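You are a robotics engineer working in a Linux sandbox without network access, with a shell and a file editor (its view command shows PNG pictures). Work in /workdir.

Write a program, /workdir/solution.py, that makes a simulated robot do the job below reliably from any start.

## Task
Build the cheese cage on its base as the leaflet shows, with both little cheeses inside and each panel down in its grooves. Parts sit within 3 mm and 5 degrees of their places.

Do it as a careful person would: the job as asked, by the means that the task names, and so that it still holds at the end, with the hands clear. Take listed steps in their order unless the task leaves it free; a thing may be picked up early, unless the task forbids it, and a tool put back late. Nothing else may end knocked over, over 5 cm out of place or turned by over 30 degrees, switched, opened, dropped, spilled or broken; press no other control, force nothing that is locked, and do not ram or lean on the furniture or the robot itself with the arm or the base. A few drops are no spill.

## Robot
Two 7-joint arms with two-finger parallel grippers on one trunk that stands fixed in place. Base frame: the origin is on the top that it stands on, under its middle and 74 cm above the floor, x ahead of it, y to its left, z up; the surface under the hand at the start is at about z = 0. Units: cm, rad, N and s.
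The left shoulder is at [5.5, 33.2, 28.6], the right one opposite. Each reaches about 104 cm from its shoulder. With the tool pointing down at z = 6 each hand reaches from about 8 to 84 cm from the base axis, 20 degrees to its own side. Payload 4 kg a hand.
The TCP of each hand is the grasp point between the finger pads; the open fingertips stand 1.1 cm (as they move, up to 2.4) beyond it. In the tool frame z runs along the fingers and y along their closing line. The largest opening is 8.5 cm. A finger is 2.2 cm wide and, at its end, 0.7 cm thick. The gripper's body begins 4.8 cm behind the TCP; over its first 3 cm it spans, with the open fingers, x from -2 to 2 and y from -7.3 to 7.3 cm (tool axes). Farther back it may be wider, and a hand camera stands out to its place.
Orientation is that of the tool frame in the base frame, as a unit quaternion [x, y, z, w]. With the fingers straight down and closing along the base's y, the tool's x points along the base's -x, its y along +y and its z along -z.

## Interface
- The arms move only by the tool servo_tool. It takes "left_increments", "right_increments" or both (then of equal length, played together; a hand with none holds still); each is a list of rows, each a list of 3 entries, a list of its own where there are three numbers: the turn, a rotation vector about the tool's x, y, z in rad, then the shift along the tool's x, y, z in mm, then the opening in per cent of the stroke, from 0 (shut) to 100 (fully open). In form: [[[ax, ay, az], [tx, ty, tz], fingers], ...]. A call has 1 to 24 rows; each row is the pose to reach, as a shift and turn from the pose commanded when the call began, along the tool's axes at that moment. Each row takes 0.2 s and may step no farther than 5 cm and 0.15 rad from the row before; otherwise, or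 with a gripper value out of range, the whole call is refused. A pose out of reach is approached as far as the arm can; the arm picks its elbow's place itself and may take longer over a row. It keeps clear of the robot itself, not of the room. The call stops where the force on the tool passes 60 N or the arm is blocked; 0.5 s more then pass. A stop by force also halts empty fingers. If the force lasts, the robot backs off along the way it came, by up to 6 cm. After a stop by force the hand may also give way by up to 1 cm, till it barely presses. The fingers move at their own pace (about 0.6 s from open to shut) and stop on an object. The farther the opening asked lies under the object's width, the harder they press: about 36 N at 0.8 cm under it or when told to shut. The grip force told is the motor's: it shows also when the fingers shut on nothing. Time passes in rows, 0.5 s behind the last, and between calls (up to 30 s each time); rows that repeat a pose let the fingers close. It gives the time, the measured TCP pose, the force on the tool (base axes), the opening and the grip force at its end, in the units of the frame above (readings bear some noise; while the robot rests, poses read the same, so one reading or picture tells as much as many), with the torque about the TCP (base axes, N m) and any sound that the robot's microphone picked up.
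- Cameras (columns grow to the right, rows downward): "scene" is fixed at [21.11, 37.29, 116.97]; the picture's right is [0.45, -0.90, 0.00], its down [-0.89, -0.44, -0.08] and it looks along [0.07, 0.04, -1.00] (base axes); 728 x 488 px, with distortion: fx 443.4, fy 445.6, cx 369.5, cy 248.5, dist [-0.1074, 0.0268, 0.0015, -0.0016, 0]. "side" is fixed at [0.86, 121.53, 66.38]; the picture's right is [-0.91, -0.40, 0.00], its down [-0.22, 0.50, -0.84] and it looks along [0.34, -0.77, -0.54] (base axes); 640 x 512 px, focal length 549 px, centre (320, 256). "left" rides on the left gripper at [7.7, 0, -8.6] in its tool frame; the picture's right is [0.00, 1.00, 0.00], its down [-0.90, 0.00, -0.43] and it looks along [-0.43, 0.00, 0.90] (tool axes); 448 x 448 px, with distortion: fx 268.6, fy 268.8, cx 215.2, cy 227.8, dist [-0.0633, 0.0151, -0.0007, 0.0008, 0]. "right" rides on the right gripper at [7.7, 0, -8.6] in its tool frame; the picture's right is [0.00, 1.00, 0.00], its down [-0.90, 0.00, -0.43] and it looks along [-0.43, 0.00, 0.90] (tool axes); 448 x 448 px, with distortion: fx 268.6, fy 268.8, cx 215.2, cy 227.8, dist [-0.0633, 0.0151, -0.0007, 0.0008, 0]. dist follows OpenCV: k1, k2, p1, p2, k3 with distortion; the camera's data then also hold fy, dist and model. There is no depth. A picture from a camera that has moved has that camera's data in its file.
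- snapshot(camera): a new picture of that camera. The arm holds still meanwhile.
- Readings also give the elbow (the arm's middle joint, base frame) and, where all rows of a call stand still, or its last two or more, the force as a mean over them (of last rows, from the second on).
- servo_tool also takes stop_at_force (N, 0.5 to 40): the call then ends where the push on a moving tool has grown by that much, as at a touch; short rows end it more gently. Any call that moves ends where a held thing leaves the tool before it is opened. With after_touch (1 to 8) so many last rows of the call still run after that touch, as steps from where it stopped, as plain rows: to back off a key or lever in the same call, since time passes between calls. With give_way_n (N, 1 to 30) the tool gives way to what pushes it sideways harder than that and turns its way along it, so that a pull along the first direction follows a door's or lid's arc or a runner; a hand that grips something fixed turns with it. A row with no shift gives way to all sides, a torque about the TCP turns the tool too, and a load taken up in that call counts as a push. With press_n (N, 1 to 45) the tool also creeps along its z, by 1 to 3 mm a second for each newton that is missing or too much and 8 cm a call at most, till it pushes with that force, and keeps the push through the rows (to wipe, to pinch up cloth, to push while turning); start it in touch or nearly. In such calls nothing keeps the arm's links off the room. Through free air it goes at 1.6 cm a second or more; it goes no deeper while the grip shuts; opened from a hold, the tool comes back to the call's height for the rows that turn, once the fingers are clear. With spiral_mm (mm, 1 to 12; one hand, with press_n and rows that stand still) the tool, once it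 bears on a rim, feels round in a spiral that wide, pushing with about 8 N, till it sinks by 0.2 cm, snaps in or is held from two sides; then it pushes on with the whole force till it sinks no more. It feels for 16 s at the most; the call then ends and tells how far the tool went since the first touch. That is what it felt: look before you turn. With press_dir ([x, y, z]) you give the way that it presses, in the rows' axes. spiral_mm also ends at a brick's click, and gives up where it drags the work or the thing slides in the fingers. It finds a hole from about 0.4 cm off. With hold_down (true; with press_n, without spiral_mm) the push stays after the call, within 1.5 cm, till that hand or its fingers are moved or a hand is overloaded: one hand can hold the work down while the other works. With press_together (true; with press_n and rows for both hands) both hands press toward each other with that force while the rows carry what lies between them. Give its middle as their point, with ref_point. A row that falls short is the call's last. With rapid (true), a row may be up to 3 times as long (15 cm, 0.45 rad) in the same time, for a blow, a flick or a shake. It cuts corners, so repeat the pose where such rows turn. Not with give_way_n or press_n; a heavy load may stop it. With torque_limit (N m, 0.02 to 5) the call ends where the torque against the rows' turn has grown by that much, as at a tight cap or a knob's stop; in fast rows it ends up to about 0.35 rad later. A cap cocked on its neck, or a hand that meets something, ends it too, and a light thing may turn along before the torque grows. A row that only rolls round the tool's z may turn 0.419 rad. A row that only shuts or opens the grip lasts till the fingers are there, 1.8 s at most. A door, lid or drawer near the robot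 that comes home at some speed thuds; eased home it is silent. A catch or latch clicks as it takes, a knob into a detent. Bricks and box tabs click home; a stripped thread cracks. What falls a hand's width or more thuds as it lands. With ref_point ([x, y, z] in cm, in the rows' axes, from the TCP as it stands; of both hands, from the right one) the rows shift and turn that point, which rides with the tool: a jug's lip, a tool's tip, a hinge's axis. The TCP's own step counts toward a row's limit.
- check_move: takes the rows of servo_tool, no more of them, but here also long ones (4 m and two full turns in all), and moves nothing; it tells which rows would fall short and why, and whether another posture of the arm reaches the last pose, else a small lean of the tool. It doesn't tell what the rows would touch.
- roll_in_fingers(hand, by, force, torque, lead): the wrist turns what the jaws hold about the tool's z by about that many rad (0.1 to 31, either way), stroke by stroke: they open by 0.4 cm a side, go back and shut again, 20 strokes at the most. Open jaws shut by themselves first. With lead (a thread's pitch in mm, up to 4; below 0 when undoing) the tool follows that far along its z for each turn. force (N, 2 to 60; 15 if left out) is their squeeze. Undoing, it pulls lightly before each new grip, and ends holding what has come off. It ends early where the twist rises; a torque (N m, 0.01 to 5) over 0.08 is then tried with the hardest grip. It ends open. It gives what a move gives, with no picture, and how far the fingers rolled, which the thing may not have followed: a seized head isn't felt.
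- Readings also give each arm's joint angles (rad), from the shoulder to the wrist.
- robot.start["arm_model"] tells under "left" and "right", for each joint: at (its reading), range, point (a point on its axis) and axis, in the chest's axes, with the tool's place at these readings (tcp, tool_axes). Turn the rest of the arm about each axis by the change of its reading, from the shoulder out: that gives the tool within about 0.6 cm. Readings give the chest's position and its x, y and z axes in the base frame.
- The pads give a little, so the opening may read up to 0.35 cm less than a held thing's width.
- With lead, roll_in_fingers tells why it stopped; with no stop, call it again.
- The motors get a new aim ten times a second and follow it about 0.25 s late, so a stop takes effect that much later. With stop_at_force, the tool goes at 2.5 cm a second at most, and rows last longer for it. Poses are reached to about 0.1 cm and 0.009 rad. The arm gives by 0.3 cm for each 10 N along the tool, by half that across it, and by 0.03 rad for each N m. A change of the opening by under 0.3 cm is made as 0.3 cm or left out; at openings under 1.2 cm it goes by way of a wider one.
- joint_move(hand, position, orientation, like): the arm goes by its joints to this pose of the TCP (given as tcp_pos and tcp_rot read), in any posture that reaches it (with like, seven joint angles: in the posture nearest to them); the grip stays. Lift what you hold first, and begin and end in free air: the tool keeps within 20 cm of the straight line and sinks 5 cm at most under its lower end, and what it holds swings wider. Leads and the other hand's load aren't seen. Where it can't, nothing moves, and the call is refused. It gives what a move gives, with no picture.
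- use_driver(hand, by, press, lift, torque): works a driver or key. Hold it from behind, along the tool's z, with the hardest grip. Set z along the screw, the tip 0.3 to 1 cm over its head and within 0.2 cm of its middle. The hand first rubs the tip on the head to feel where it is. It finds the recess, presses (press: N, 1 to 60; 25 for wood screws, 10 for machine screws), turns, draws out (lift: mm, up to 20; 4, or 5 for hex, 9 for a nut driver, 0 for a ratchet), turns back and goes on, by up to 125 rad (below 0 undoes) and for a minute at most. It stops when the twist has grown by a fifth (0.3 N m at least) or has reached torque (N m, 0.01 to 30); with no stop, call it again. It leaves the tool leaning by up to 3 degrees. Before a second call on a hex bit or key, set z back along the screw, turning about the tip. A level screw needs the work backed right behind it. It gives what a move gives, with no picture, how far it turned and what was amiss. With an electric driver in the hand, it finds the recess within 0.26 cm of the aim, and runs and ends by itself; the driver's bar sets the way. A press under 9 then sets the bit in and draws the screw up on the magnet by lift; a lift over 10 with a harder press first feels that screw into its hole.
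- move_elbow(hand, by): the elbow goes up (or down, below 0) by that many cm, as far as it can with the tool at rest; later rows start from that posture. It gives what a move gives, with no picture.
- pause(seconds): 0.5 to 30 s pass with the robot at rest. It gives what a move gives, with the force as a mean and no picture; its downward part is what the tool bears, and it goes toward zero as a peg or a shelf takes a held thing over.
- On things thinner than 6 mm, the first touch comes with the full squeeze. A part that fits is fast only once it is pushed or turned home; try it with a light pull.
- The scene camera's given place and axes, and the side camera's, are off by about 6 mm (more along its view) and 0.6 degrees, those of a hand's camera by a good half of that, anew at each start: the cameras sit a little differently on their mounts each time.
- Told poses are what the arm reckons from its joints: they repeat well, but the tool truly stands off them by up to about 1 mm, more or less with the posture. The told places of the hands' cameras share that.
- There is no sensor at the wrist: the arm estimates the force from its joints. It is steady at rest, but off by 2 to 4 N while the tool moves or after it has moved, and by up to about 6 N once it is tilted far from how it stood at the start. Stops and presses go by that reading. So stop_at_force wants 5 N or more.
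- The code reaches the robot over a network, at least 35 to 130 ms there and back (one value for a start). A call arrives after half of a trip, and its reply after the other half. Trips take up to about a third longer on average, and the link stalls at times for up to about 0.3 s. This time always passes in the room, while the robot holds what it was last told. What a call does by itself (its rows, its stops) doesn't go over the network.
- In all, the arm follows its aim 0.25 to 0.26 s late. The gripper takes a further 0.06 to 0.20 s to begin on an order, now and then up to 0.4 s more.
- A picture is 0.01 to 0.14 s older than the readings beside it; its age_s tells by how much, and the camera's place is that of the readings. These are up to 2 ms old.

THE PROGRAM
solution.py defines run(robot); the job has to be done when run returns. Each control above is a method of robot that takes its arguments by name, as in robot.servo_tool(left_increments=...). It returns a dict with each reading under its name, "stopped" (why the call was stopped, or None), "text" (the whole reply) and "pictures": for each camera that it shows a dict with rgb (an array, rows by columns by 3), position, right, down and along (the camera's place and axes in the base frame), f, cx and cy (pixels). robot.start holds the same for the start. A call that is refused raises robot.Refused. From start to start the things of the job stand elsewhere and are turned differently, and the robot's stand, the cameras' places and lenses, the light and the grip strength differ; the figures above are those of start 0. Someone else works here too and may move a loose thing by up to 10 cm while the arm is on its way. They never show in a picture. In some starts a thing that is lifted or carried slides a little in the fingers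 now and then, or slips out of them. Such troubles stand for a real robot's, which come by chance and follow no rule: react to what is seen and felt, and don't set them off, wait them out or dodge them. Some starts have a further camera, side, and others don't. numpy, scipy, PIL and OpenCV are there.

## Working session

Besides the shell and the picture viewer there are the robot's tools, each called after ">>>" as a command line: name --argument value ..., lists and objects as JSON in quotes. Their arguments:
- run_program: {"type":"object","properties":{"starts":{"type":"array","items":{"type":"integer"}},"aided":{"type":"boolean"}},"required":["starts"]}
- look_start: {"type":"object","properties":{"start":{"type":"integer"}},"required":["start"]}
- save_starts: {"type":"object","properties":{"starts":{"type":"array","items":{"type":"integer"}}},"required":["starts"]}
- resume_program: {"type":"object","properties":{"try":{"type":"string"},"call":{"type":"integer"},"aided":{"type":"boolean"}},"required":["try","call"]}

Start 0 reads:
clock: 0.0
left_tcp_pos: [6.76, 67.97, 34.41]
left_tcp_rot: [0.0, 1.0, 0.0, 0.0]
left_contact_force: [0.0, 0.0, 0.0]
left_ft_torque: [0.0, 0.0, 0.0]
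left_width: 8.52
left_gripper_force: 0.0
left_joint angles: [-1.162, 0.091, 0.438, 1.651, -0.038, 1.408, -1.539]
left_elbow: [7.11, 37.01, 70.5]
right_tcp_pos: [36.96, 6.93, 35.4]
right_tcp_rot: [0.0, 1.0, -0.001, -0.001]
right_contact_force: [0.0, 0.0, 0.0]
right_ft_torque: [0.0, 0.0, 0.0]
right_width: 8.52
right_gripper_force: 0.0
right_joint angles: [0.923, 0.471, 0.028, 1.089, -0.012, 1.583, 2.241]
right_elbow: [18.0, -18.08, 66.11]
chest position: [0.01, -0.01, 28.57]
chest axes: [[1.0, -0.0004, 0.0], [0.0004, 1.0, 0.0], [0.0, 0.0, 1.0]]
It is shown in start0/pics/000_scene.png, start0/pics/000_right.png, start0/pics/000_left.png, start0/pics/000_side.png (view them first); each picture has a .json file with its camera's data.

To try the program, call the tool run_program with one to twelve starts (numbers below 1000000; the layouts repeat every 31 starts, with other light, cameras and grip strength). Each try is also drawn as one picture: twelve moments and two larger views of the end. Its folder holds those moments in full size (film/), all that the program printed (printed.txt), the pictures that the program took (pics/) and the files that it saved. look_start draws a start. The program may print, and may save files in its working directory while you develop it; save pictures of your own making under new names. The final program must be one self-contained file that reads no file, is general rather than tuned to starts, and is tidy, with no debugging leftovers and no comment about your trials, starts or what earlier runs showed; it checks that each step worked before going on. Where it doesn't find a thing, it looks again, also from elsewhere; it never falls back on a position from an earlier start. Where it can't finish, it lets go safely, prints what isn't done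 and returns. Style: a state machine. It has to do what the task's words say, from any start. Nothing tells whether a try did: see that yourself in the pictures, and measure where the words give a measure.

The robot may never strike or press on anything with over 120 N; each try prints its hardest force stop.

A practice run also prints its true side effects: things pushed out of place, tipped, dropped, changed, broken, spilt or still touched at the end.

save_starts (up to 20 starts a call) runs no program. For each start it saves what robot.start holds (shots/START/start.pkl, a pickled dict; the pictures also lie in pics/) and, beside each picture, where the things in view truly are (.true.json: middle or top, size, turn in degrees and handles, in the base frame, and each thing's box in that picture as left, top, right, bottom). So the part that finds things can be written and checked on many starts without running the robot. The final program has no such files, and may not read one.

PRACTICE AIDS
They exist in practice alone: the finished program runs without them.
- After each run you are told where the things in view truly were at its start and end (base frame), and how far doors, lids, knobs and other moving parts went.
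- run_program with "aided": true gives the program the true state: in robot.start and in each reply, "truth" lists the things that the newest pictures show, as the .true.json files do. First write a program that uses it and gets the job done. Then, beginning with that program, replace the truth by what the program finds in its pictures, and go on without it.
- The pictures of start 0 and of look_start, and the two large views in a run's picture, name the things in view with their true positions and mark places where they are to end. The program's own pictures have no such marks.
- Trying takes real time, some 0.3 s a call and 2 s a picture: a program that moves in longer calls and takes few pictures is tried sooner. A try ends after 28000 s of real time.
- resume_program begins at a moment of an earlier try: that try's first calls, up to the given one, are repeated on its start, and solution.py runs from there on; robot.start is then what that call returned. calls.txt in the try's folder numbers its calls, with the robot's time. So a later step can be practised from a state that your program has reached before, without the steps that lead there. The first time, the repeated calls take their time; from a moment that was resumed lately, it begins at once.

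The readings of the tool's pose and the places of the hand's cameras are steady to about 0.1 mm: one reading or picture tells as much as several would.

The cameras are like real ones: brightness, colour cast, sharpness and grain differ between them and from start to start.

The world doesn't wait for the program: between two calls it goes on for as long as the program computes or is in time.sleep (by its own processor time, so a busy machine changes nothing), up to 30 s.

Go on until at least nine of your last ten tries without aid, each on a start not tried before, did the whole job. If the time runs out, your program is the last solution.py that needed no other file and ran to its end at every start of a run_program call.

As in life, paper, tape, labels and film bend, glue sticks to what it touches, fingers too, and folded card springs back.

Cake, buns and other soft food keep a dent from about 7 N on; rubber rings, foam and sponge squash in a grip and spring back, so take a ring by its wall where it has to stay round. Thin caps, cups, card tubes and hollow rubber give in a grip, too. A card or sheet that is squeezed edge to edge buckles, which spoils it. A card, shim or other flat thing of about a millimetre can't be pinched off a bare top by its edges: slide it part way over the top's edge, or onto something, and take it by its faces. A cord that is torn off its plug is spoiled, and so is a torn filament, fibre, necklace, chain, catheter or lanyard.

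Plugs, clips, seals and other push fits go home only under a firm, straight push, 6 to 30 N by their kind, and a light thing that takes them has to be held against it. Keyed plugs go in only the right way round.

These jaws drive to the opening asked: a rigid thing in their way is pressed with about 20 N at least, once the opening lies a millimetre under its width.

```bash
cd /workdir; ls -laR . | head -60; nproc; free -g; python3 -V; pip list 2>/dev/null
```

```text
.:
total 16
drwxr-xr-x  4 agent agent 4096 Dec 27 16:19 .
drwxr-xr-x 22 root  root  4096 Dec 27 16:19 ..
drwxr-xr-x  2 agent agent 4096 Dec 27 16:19 pics
drwxr-xr-x  3 agent agent 4096 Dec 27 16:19 start0

./pics:
total 8
drwxr-xr-x 2 agent agent 4096 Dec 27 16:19 .
drwxr-xr-x 4 agent agent 4096 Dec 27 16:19 ..

./start0:
total 12
drwxr-xr-x 3 agent agent 4096 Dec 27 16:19 .
drwxr-xr-x 4 agent agent 4096 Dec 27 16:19 ..
drwxr-xr-x 2 agent agent 4096 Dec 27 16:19 pics

./start0/pics:
total 1712
drwxr-xr-x 2 agent agent   4096 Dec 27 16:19 .
drwxr-xr-x 3 agent agent   4096 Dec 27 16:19 ..
-rw-r--r-- 1 agent agent    273 Jan  1  1970 000_left.json
-rw-r--r-- 1 agent agent 285353 Jan  1  1970 000_left.png
-rw-r--r-- 1 agent agent    269 Jan  1  1970 000_right.json
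-rw-r--r-- 1 agent agent 278510 Jan  1  1970 000_right.png
-rw-r--r-- 1 agent agent    275 Jan  1  1970 000_scene.json
-rw-r--r-- 1 agent agent 601247 Jan  1  1970 000_scene.png
-rw-r--r-- 1 agent agent    196 Jan  1  1970 000_side.json
-rw-r--r-- 1 agent agent 558182 Jan  1  1970 000_side.png
2
               total        used        free      shared  buff/cache   available
Mem:               3           0           3           0           0           3
Swap:              0           0           0
Python 3.13.15
```

View /workdir/start0/pics/000_scene.png

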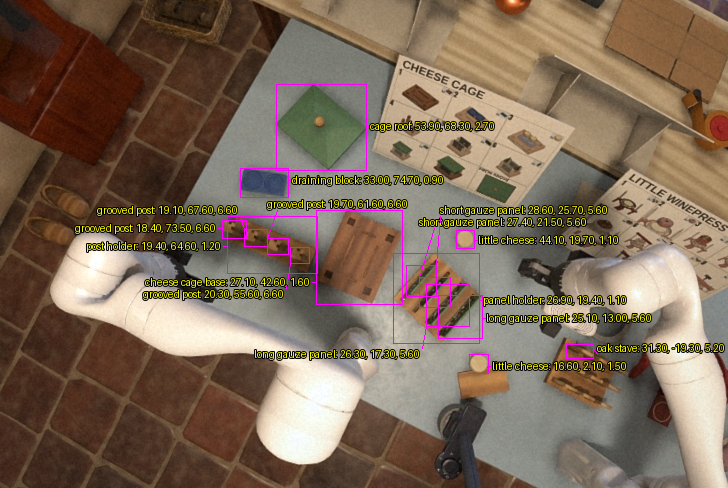

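View /workdir/start0/pics/000_right.png

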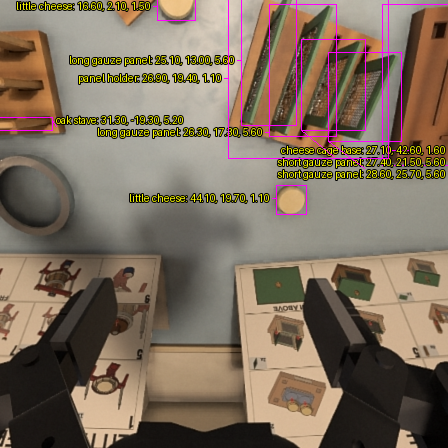

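View /workdir/start0/pics/000_left.png

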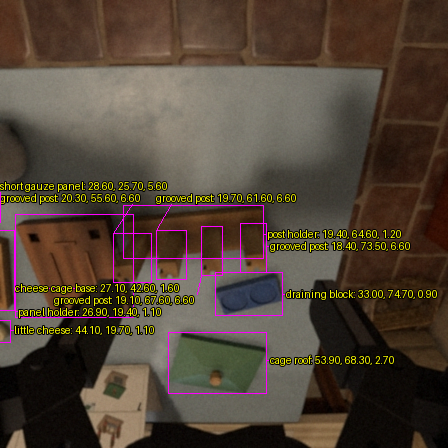

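View /workdir/start0/pics/000_side.png

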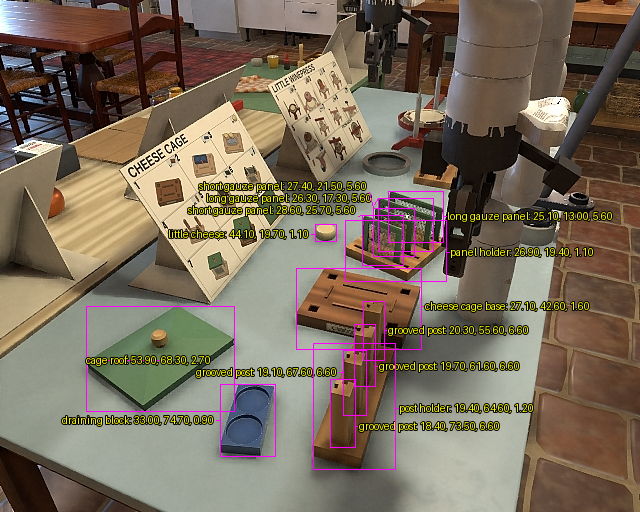

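>>> save_starts --starts '[0,1,2,3,4,5,6,7,8,9,10,11,12,13,14,15,16,17,18,19]'

```text
shots/0: start.pkl, pics/000_scene.true.json, pics/000_right.true.json, pics/000_left.true.json, pics/000_side.true.json
shots/1: start.pkl, pics/000_scene.true.json, pics/000_right.true.json, pics/000_left.true.json, pics/000_side.true.json
shots/2: start.pkl, pics/000_scene.true.json, pics/000_right.true.json, pics/000_left.true.json, pics/000_side.true.json
shots/3: start.pkl, pics/000_scene.true.json, pics/000_right.true.json, pics/000_left.true.json, pics/000_side.true.json
shots/4: start.pkl, pics/000_scene.true.json, pics/000_right.true.json, pics/000_left.true.json, pics/000_side.true.json
shots/5: start.pkl, pics/000_scene.true.json, pics/000_right.true.json, pics/000_left.true.json, pics/000_side.true.json
shots/6: start.pkl, pics/000_scene.true.json, pics/000_right.true.json, pics/000_left.true.json, pics/000_side.true.json
shots/7: start.pkl, pics/000_scene.true.json, pics/000_right.true.json, pics/000_left.true.json, pics/000_side.true.json
shots/8: start.pkl, pics/000_scene.true.json, pics/000_right.true.json, pics/000_left.true.json, pics/000_side.true.json
shots/9: start.pkl, pics/000_scene.true.json, pics/000_right.true.json, pics/000_left.true.json, pics/000_side.true.json
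shots/10: start.pkl, pics/000_scene.true.json, pics/000_right.true.json, pics/000_left.true.json, pics/000_side.true.json
shots/11: start.pkl, pics/000_scene.true.json, pics/000_right.true.json, pics/000_left.true.json, pics/000_side.true.json
shots/12: start.pkl, pics/000_scene.true.json, pics/000_right.true.json, pics/000_left.true.json, pics/000_side.true.json
shots/13: start.pkl, pics/000_scene.true.json, pics/000_right.true.json, pics/000_left.true.json, pics/000_side.true.json
shots/14: start.pkl, pics/000_scene.true.json, pics/000_right.true.json, pics/000_left.true.json, pics/000_side.true.json
shots/15: start.pkl, pics/000_scene.true.json, pics/000_right.true.json, pics/000_left.true.json, pics/000_side.true.json
shots/16: start.pkl, pics/000_scene.true.json, pics/000_right.true.json, pics/000_left.true.json, pics/000_side.true.json
shots/17: start.pkl, pics/000_scene.true.json, pics/000_right.true.json, pics/000_left.true.json, pics/000_side.true.json
shots/18: start.pkl, pics/000_scene.true.json, pics/000_right.true.json, pics/000_left.true.json, pics/000_side.true.json
shots/19: start.pkl, pics/000_scene.true.json, pics/000_right.true.json, pics/000_left.true.json, pics/000_side.true.json
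```

```bash
cd /workdir; cat start0/pics/*.json; echo; ls -R shots | head -40; python3 -c "
import numpy, scipy, cv2, PIL; print(numpy.__version__, scipy.__version__, cv2.__version__, PIL.__version__)"; python3 -c "import matplotlib"; python3 -c "import numba"; which gcc g++
```

```text
{"position": [-0.98, 68.05, 43.04], "right": [-0.0005, 1.0, -0.0005], "down": [0.9026, 0.0007, 0.4306], "along": [0.4306, -0.0002, -0.9026], "f": 268.6, "cx": 215.2, "cy": 227.8, "fy": 268.8, "dist": [-0.0633, 0.0151, -0.0007, 0.0008, 0], "model": "radial", "age_s": 0.045}{"position": [29.2, 6.98, 44.0], "right": [0.001, 1.0, -0.0012], "down": [0.9032, -0.0005, 0.4292], "along": [0.4292, -0.0015, -0.9032], "f": 268.6, "cx": 215.2, "cy": 227.8, "fy": 268.8, "dist": [-0.0633, 0.0151, -0.0007, 0.0008, 0], "model": "radial", "age_s": 0.037}{"position": [21.11, 37.29, 116.97], "right": [0.4453, -0.8954, 0.0], "down": [-0.8923, -0.4438, -0.0828], "along": [0.0742, 0.0369, -0.9966], "f": 443.4, "cx": 369.5, "cy": 248.5, "fy": 445.6, "dist": [-0.1074, 0.0268, 0.0015, -0.0016, 0], "model": "radial", "age_s": 0.051}{"position": [0.86, 121.53, 66.38], "right": [-0.9146, -0.4043, 0.0], "down": [-0.2197, 0.4971, -0.8394], "along": [0.3394, -0.7677, -0.5435], "f": 549.1, "cx": 320.0, "cy": 256.0, "age_s": 0.025}
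shots:
0
1
10
11
12
13
14
15
16
17
18
19
2
3
4
5
6
7
8
9

shots/0:
pics
start.pkl

shots/0/pics:
000_left.json
000_left.png
000_left.true.json
000_right.json
000_right.png
000_right.true.json
000_scene.json
000_scene.png
000_scene.true.json
000_side.json
000_side.png
000_side.true.json

2.3.5 1.16.1 4.12.0 12.3.0Traceback (most recent call last):
  File "<string>", line 1, in <module>
    import matplotlib
ModuleNotFoundError: No module named 'matplotlib'
Traceback (most recent call last):
  File "<string>", line 1, in <module>
    import numba
ModuleNotFoundError: No module named 'numba'
which: no gcc in (/usr/local/sbin:/usr/local/bin:/usr/sbin:/usr/bin:/sbin:/bin)
which: no g++ in (/usr/local/sbin:/usr/local/bin:/usr/sbin:/usr/bin:/sbin:/bin)
```

>>> save_starts --starts '[20,21,22,23,24,25,26,27,28,29,30,31,32,33,34,35,36,37,38,39]'

```text
shots/20: start.pkl, pics/000_scene.true.json, pics/000_right.true.json, pics/000_left.true.json, pics/000_side.true.json
shots/21: start.pkl, pics/000_scene.true.json, pics/000_right.true.json, pics/000_left.true.json, pics/000_side.true.json
shots/22: start.pkl, pics/000_scene.true.json, pics/000_right.true.json, pics/000_left.true.json, pics/000_side.true.json
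shots/23: start.pkl, pics/000_scene.true.json, pics/000_right.true.json, pics/000_left.true.json, pics/000_side.true.json
shots/24: start.pkl, pics/000_scene.true.json, pics/000_right.true.json, pics/000_left.true.json, pics/000_side.true.json
shots/25: start.pkl, pics/000_scene.true.json, pics/000_right.true.json, pics/000_left.true.json, pics/000_side.true.json
shots/26: start.pkl, pics/000_scene.true.json, pics/000_right.true.json, pics/000_left.true.json, pics/000_side.true.json
shots/27: start.pkl, pics/000_scene.true.json, pics/000_right.true.json, pics/000_left.true.json, pics/000_side.true.json
shots/28: start.pkl, pics/000_scene.true.json, pics/000_right.true.json, pics/000_left.true.json, pics/000_side.true.json
shots/29: start.pkl, pics/000_scene.true.json, pics/000_right.true.json, pics/000_left.true.json, pics/000_side.true.json
shots/30: start.pkl, pics/000_scene.true.json, pics/000_right.true.json, pics/000_left.true.json, pics/000_side.true.json
shots/31: start.pkl, pics/000_scene.true.json, pics/000_right.true.json, pics/000_left.true.json, pics/000_side.true.json
shots/32: start.pkl, pics/000_scene.true.json, pics/000_right.true.json, pics/000_left.true.json, pics/000_side.true.json
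shots/33: start.pkl, pics/000_scene.true.json, pics/000_right.true.json, pics/000_left.true.json, pics/000_side.true.json
shots/34: start.pkl, pics/000_scene.true.json, pics/000_right.true.json, pics/000_left.true.json, pics/000_side.true.json
shots/35: start.pkl, pics/000_scene.true.json, pics/000_right.true.json, pics/000_left.true.json, pics/000_side.true.json
shots/36: start.pkl, pics/000_scene.true.json, pics/000_right.true.json, pics/000_left.true.json, pics/000_side.true.json
shots/37: start.pkl, pics/000_scene.true.json, pics/000_right.true.json, pics/000_left.true.json, pics/000_side.true.json
shots/38: start.pkl, pics/000_scene.true.json, pics/000_right.true.json, pics/000_left.true.json, pics/000_side.true.json
shots/39: start.pkl, pics/000_scene.true.json, pics/000_right.true.json, pics/000_left.true.json, pics/000_side.true.json
```

```bash
cd /workdir; cat shots/0/pics/000_scene.true.json; echo; python3 -c "
import pickle
s=pickle.load(open('shots/0/start.pkl','rb'))
for k,v in s.items():
    if k=='pictures':
        for c,p in v.items(): print(c,{a:(b if a!='rgb' else b.shape) for a,b in p.items()})
    else: print(k,repr(v))
"
```

```text
{"time_s": 0.0, "things": [{"name": "cheese cage base", "centre": [27.1, 42.6, 1.6], "size": [20.0, 16.0, 3.1], "yaw": -176.0, "tilt": 0, "foot_top_z": [0.0, 3.1], "box": [316, 210, 402, 304]}, {"name": "grooved post", "centre": [18.4, 73.5, 6.6], "size": [2.6, 2.6, 11.7], "yaw": -84.0, "tilt": 0, "foot_top_z": [0.7, 12.4], "box": [222, 220, 246, 238]}, {"name": "grooved post", "centre": [19.1, 67.6, 6.6], "size": [2.6, 2.6, 11.7], "yaw": -84.0, "tilt": 0, "foot_top_z": [0.7, 12.4], "box": [244, 229, 267, 246]}, {"name": "grooved post", "centre": [19.7, 61.6, 6.6], "size": [2.6, 2.6, 11.7], "yaw": -84.0, "tilt": 0, "foot_top_z":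 [0.7, 12.4], "box": [267, 238, 288, 254]}, {"name": "grooved post", "centre": [20.3, 55.6, 6.6], "size": [2.6, 2.6, 11.7], "yaw": -84.0, "tilt": 0, "foot_top_z": [0.7, 12.4], "box": [290, 247, 309, 263]}, {"name": "draining block", "centre": [33.0, 74.7, 0.9], "size": [11.8, 5.9, 1.8], "yaw": 108.0, "tilt": 0, "foot_top_z": [0.0, 1.8], "box": [240, 168, 288, 197]}, {"name": "little cheese", "centre": [44.1, 19.7, 1.1], "size": [4.8, 4.8, 2.1], "yaw": 76.0, "tilt": 0, "foot_top_z": [0.0, 2.1], "box": [456, 230, 474, 248]}, {"name": "little cheese", "centre": [16.6, 2.1, 1.5], "size": [4.8, 4.8, 2.1], "yaw": -36.0, "tilt": 13, "foot_top_z": [-0.2, 3.2], "box": [469, 354, 488, 373]}, {"name": "long gauze panel", "centre": [25.1, 13.0, 5.6], "size": [13.4, 0.6, 9.9], "yaw": -15.0, "tilt": 0, "foot_top_z": [0.6, 10.5], "box": [438, 295, 482, 338]}, {"name": "long gauze panel", "centre": [26.3, 17.3, 5.6], "size": [13.4, 0.6, 9.9], "yaw": -15.0, "tilt": 0, "foot_top_z": [0.6, 10.5], "box": [426, 284, 469, 326]}, {"name": "short gauze panel", "centre": [27.4, 21.5, 5.6], "size": [9.4, 0.6, 9.9], "yaw": -15.0, "tilt": 0, "foot_top_z": [0.6, 10.5], "box": [419, 277, 450, 307]}, {"name": "short gauze panel", "centre": [28.6, 25.7, 5.6], "size": [9.4, 0.6, 9.9], "yaw": -15.0, "tilt": 0, "foot_top_z": [0.6, 10.5], "box": [406, 265, 436, 296]}, {"name": "cage roof", "centre": [53.9, 68.3, 2.7], "size": [19.4, 15.4, 5.3], "yaw": -104.0, "tilt": 0, "foot_top_z": [0.0, 5.3], "box": [276, 84, 366, 170]}, {"name": "post holder", "centre": [19.4, 64.6, 1.2], "size": [23.0, 7.0, 2.4], "yaw": -84.0, "tilt": 0, "foot_top_z": [0.0, 2.4], "box": [227, 216, 317, 273]}, {"name": "panel holder", "centre": [26.9, 19.4, 1.1], "size": [16.0, 17.0, 2.2], "yaw": -15.0, "tilt": 0, "foot_top_z": [0.0, 2.2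], "box": [393, 253, 479, 343]}, {"name": "oak stave", "centre": [31.3, -19.3, 5.2], "size": [3.4, 0.9, 9.4], "yaw": -90.0, "tilt": 0, "foot_top_z": [0.5, 9.9], "box": [566, 344, 593, 358]}]}
stopped None
text 'clock: 0.0\nleft_tcp_pos: [6.76, 67.97, 34.41]\nleft_tcp_rot: [0.0, 1.0, 0.0, 0.0]\nleft_contact_force: [0.0, 0.0, 0.0]\nleft_ft_torque: [0.0, 0.0, 0.0]\nleft_width: 8.52\nleft_gripper_force: 0.0\nleft_joint angles: [-1.162, 0.091, 0.438, 1.651, -0.038, 1.408, -1.539]\nleft_elbow: [7.11, 37.01, 70.5]\nright_tcp_pos: [36.96, 6.93, 35.4]\nright_tcp_rot: [0.0, 1.0, -0.001, -0.001]\nright_contact_force: [0.0, 0.0, 0.0]\nright_ft_torque: [0.0, 0.0, 0.0]\nright_width: 8.52\nright_gripper_force: 0.0\nright_joint angles: [0.923, 0.471, 0.028, 1.089, -0.012, 1.583, 2.241]\nright_elbow: [18.0, -18.08, 66.11]\nchest position: [0.01, -0.01, 28.57]\nchest axes: [[1.0, -0.0004, 0.0], [0.0004, 1.0, 0.0], [0.0, 0.0, 1.0]]'
clock 0.0
left_tcp_pos [6.76, 67.97, 34.41]
left_tcp_rot [0.0, 1.0, 0.0, 0.0]
left_contact_force [0.0, 0.0, 0.0]
left_ft_torque [0.0, 0.0, 0.0]
left_width 8.52
left_gripper_force 0.0
left_joint angles [-1.162, 0.091, 0.438, 1.651, -0.038, 1.408, -1.539]
left_elbow [7.11, 37.01, 70.5]
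right_tcp_pos [36.96, 6.93, 35.4]
right_tcp_rot [0.0, 1.0, -0.001, -0.001]
right_contact_force [0.0, 0.0, 0.0]
right_ft_torque [0.0, 0.0, 0.0]
right_width 8.52
right_gripper_force 0.0
right_joint angles [0.923, 0.471, 0.028, 1.089, -0.012, 1.583, 2.241]
right_elbow [18.0, -18.08, 66.11]
chest position [0.01, -0.01, 28.57]
chest axes [[1.0, -0.0004, 0.0], [0.0004, 1.0, 0.0], [0.0, 0.0, 1.0]]
scene {'position': array([ 21.11,  37.29, 116.97]), 'right': array([ 0.4453, -0.8954,  0.    ]), 'down': array([-0.8923, -0.4438, -0.0828]), 'along': array([ 0.0742,  0.0369, -0.9966]), 'f': 443.4, 'cx': 369.5, 'cy': 248.5, 'fy': 445.6, 'dist': array([-0.1074,  0.0268,  0.0015, -0.0016,  0.    ]), 'model': 'radial', 'age_s': 0.051, 'rgb': (488, 728, 3)}
right {'position': array([29.2 ,  6.98, 44.  ]), 'right': array([ 0.001 ,  1.    , -0.0012]), 'down': array([ 9.032e-01, -5.000e-04,  4.292e-01]), 'along': array([ 0.4292, -0.0015, -0.9032]), 'f': 268.6, 'cx': 215.2, 'cy': 227.8, 'fy': 268.8, 'dist': array([-0.0633,  0.0151, -0.0007,  0.0008,  0.    ]), 'model': 'radial', 'age_s': 0.037, 'rgb': (448, 448, 3)}
left {'position': array([-0.98, 68.05, 43.04]), 'right': array([-5.e-04,  1.e+00, -5.e-04]), 'down': array([9.026e-01, 7.000e-04, 4.306e-01]), 'along': array([ 4.306e-01, -2.000e-04, -9.026e-01]), 'f': 268.6, 'cx': 215.2, 'cy': 227.8, 'fy': 268.8, 'dist': array([-0.0633,  0.0151, -0.0007,  0.0008,  0.    ]), 'model': 'radial', 'age_s': 0.045, 'rgb': (448, 448, 3)}
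side {'position': array([  0.86, 121.53,  66.38]), 'right': array([-0.9146, -0.4043,  0.    ]), 'down': array([-0.2197,  0.4971, -0.8394]), 'along': array([ 0.3394, -0.7677, -0.5435]), 'f': 549.1, 'cx': 320.0, 'cy': 256.0, 'age_s': 0.025, 'rgb': (512, 640, 3)}
arm_model {'left': {'at': [-1.16152, 0.09041, 0.43755, 1.65161, -0.03892, 1.409, -1.53851], 'range': [[-3.05433, 3.05433], [-2.19911, 2.19911], [-3.05433, 3.05433], [0.03491, 2.53073], [-3.05433, 3.05433], [-2.04204, 2.04204], [-3.05433, 3.05433]], 'point': [[6.0, 33.0, -12.83], [5.51, 33.21, 0.0], [5.68, 35.21, 20.96], [7.07, 36.97, 41.88], [7.03, 57.54, 38.49], [6.7, 67.99, 36.77], [6.72, 67.98, 20.03]], 'axis': [[0.0, 0.0, -1.0], [-0.9174, 0.3979, 0.0], [0.0359, 0.0828, 0.9959], [-0.9989, -0.0267, 0.0382], [-0.0325, 0.9863, -0.1618], [-0.9995, -0.033, -0.0002], [0.0002, -0.0007, -1.0]], 'slides': [False, False, False, False, False, False, False], 'tcp': [6.73, 67.97, 5.82], 'tool_axes': [[-1.0, -0.0007, -0.0002], [-0.0007, 1.0, -0.0007], [0.0002, -0.0007, -1.0]]}, 'right': {'at': [0.9238, 0.47211, 0.02723, 1.08909, -0.01204, 1.58266, 2.24153], 'range': [[-3.05433, 3.05433], [-2.19911, 2.19911], [-3.05433, 3.05433], [0.03491, 2.53073], [-3.05433, 3.05433], [-2.04204, 2.04204], [-3.05433, 3.05433]], 'point': [[6.0, -33.0, -12.83], [6.43, -33.32, 0.0], [12.7, -26.08, 18.74], [17.97, -18.05, 37.47], [30.43, -1.33, 37.67], [37.01, 6.98, 37.77], [36.97, 6.96, 21.02]], 'axis': [[0.0, 0.0, 1.0], [-0.7979, 0.6028, 0.0], [-0.2741, -0.3628, -0.8906], [-0.783, 0.6219, -0.0124], [-0.6218, -0.7831, -0.0098], [-0.7831, 0.6219, -0.0002], [0.0011, 0.0018, 1.0]], 'slides': [False, False, False, False, False, False, False], 'tcp': [36.96, 6.93, 6.82], 'tool_axes': [[-1.0, 0.0004, 0.0011], [0.0004, 1.0, -0.0018], [-0.0011, -0.0018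, -1.0]]}}
```

```bash
cd /workdir; mkdir -p w; cat > w/mont.py <<'E'
import sys,cv2,numpy as np,pickle
def load(s): return pickle.load(open(f'/workdir/shots/{s}/start.pkl','rb'))
def mont(ims,cols,path):
    h=max(i.shape[0] for i in ims); w=max(i.shape[1] for i in ims)
    rows=(len(ims)+cols-1)//cols
    o=np.zeros((rows*h,cols*w,3),np.uint8)
    for k,i in enumerate(ims):
        o[k//cols*h:k//cols*h+i.shape[0],k%cols*w:k%cols*w+i.shape[1]]=i
    cv2.imwrite(path,o[...,::-1])
if __name__=='__main__':
    for n,rng in enumerate([range(0,6),range(6,12),range(12,18),range(18,24),range(24,30)]):
        ims=[]
        for s in rng:
            im=load(s)['pictures']['scene']['rgb'].copy()
            cv2.putText(im,str(s),(5,25),0,0.9,(255,255,0),2)
            ims.append(im)
        mont(ims,2,f'/workdir/w/m{n}.png')
E
python3 w/mont.py; python3 -c "
import cv2
im=cv2.imread('shots/0/pics/000_side.png'); cv2.imwrite('w/a.png',cv2.resize(im[80:320,100:320],None,fx=5,fy=5,interpolation=cv2.INTER_CUBIC))
im=cv2.imread('shots/0/pics/000_scene.png'); cv2.imwrite('w/b.png',cv2.resize(im[40:220,360:590],None,fx=5,fy=5,interpolation=cv2.INTER_CUBIC))
"
```

```text
(no output)
```

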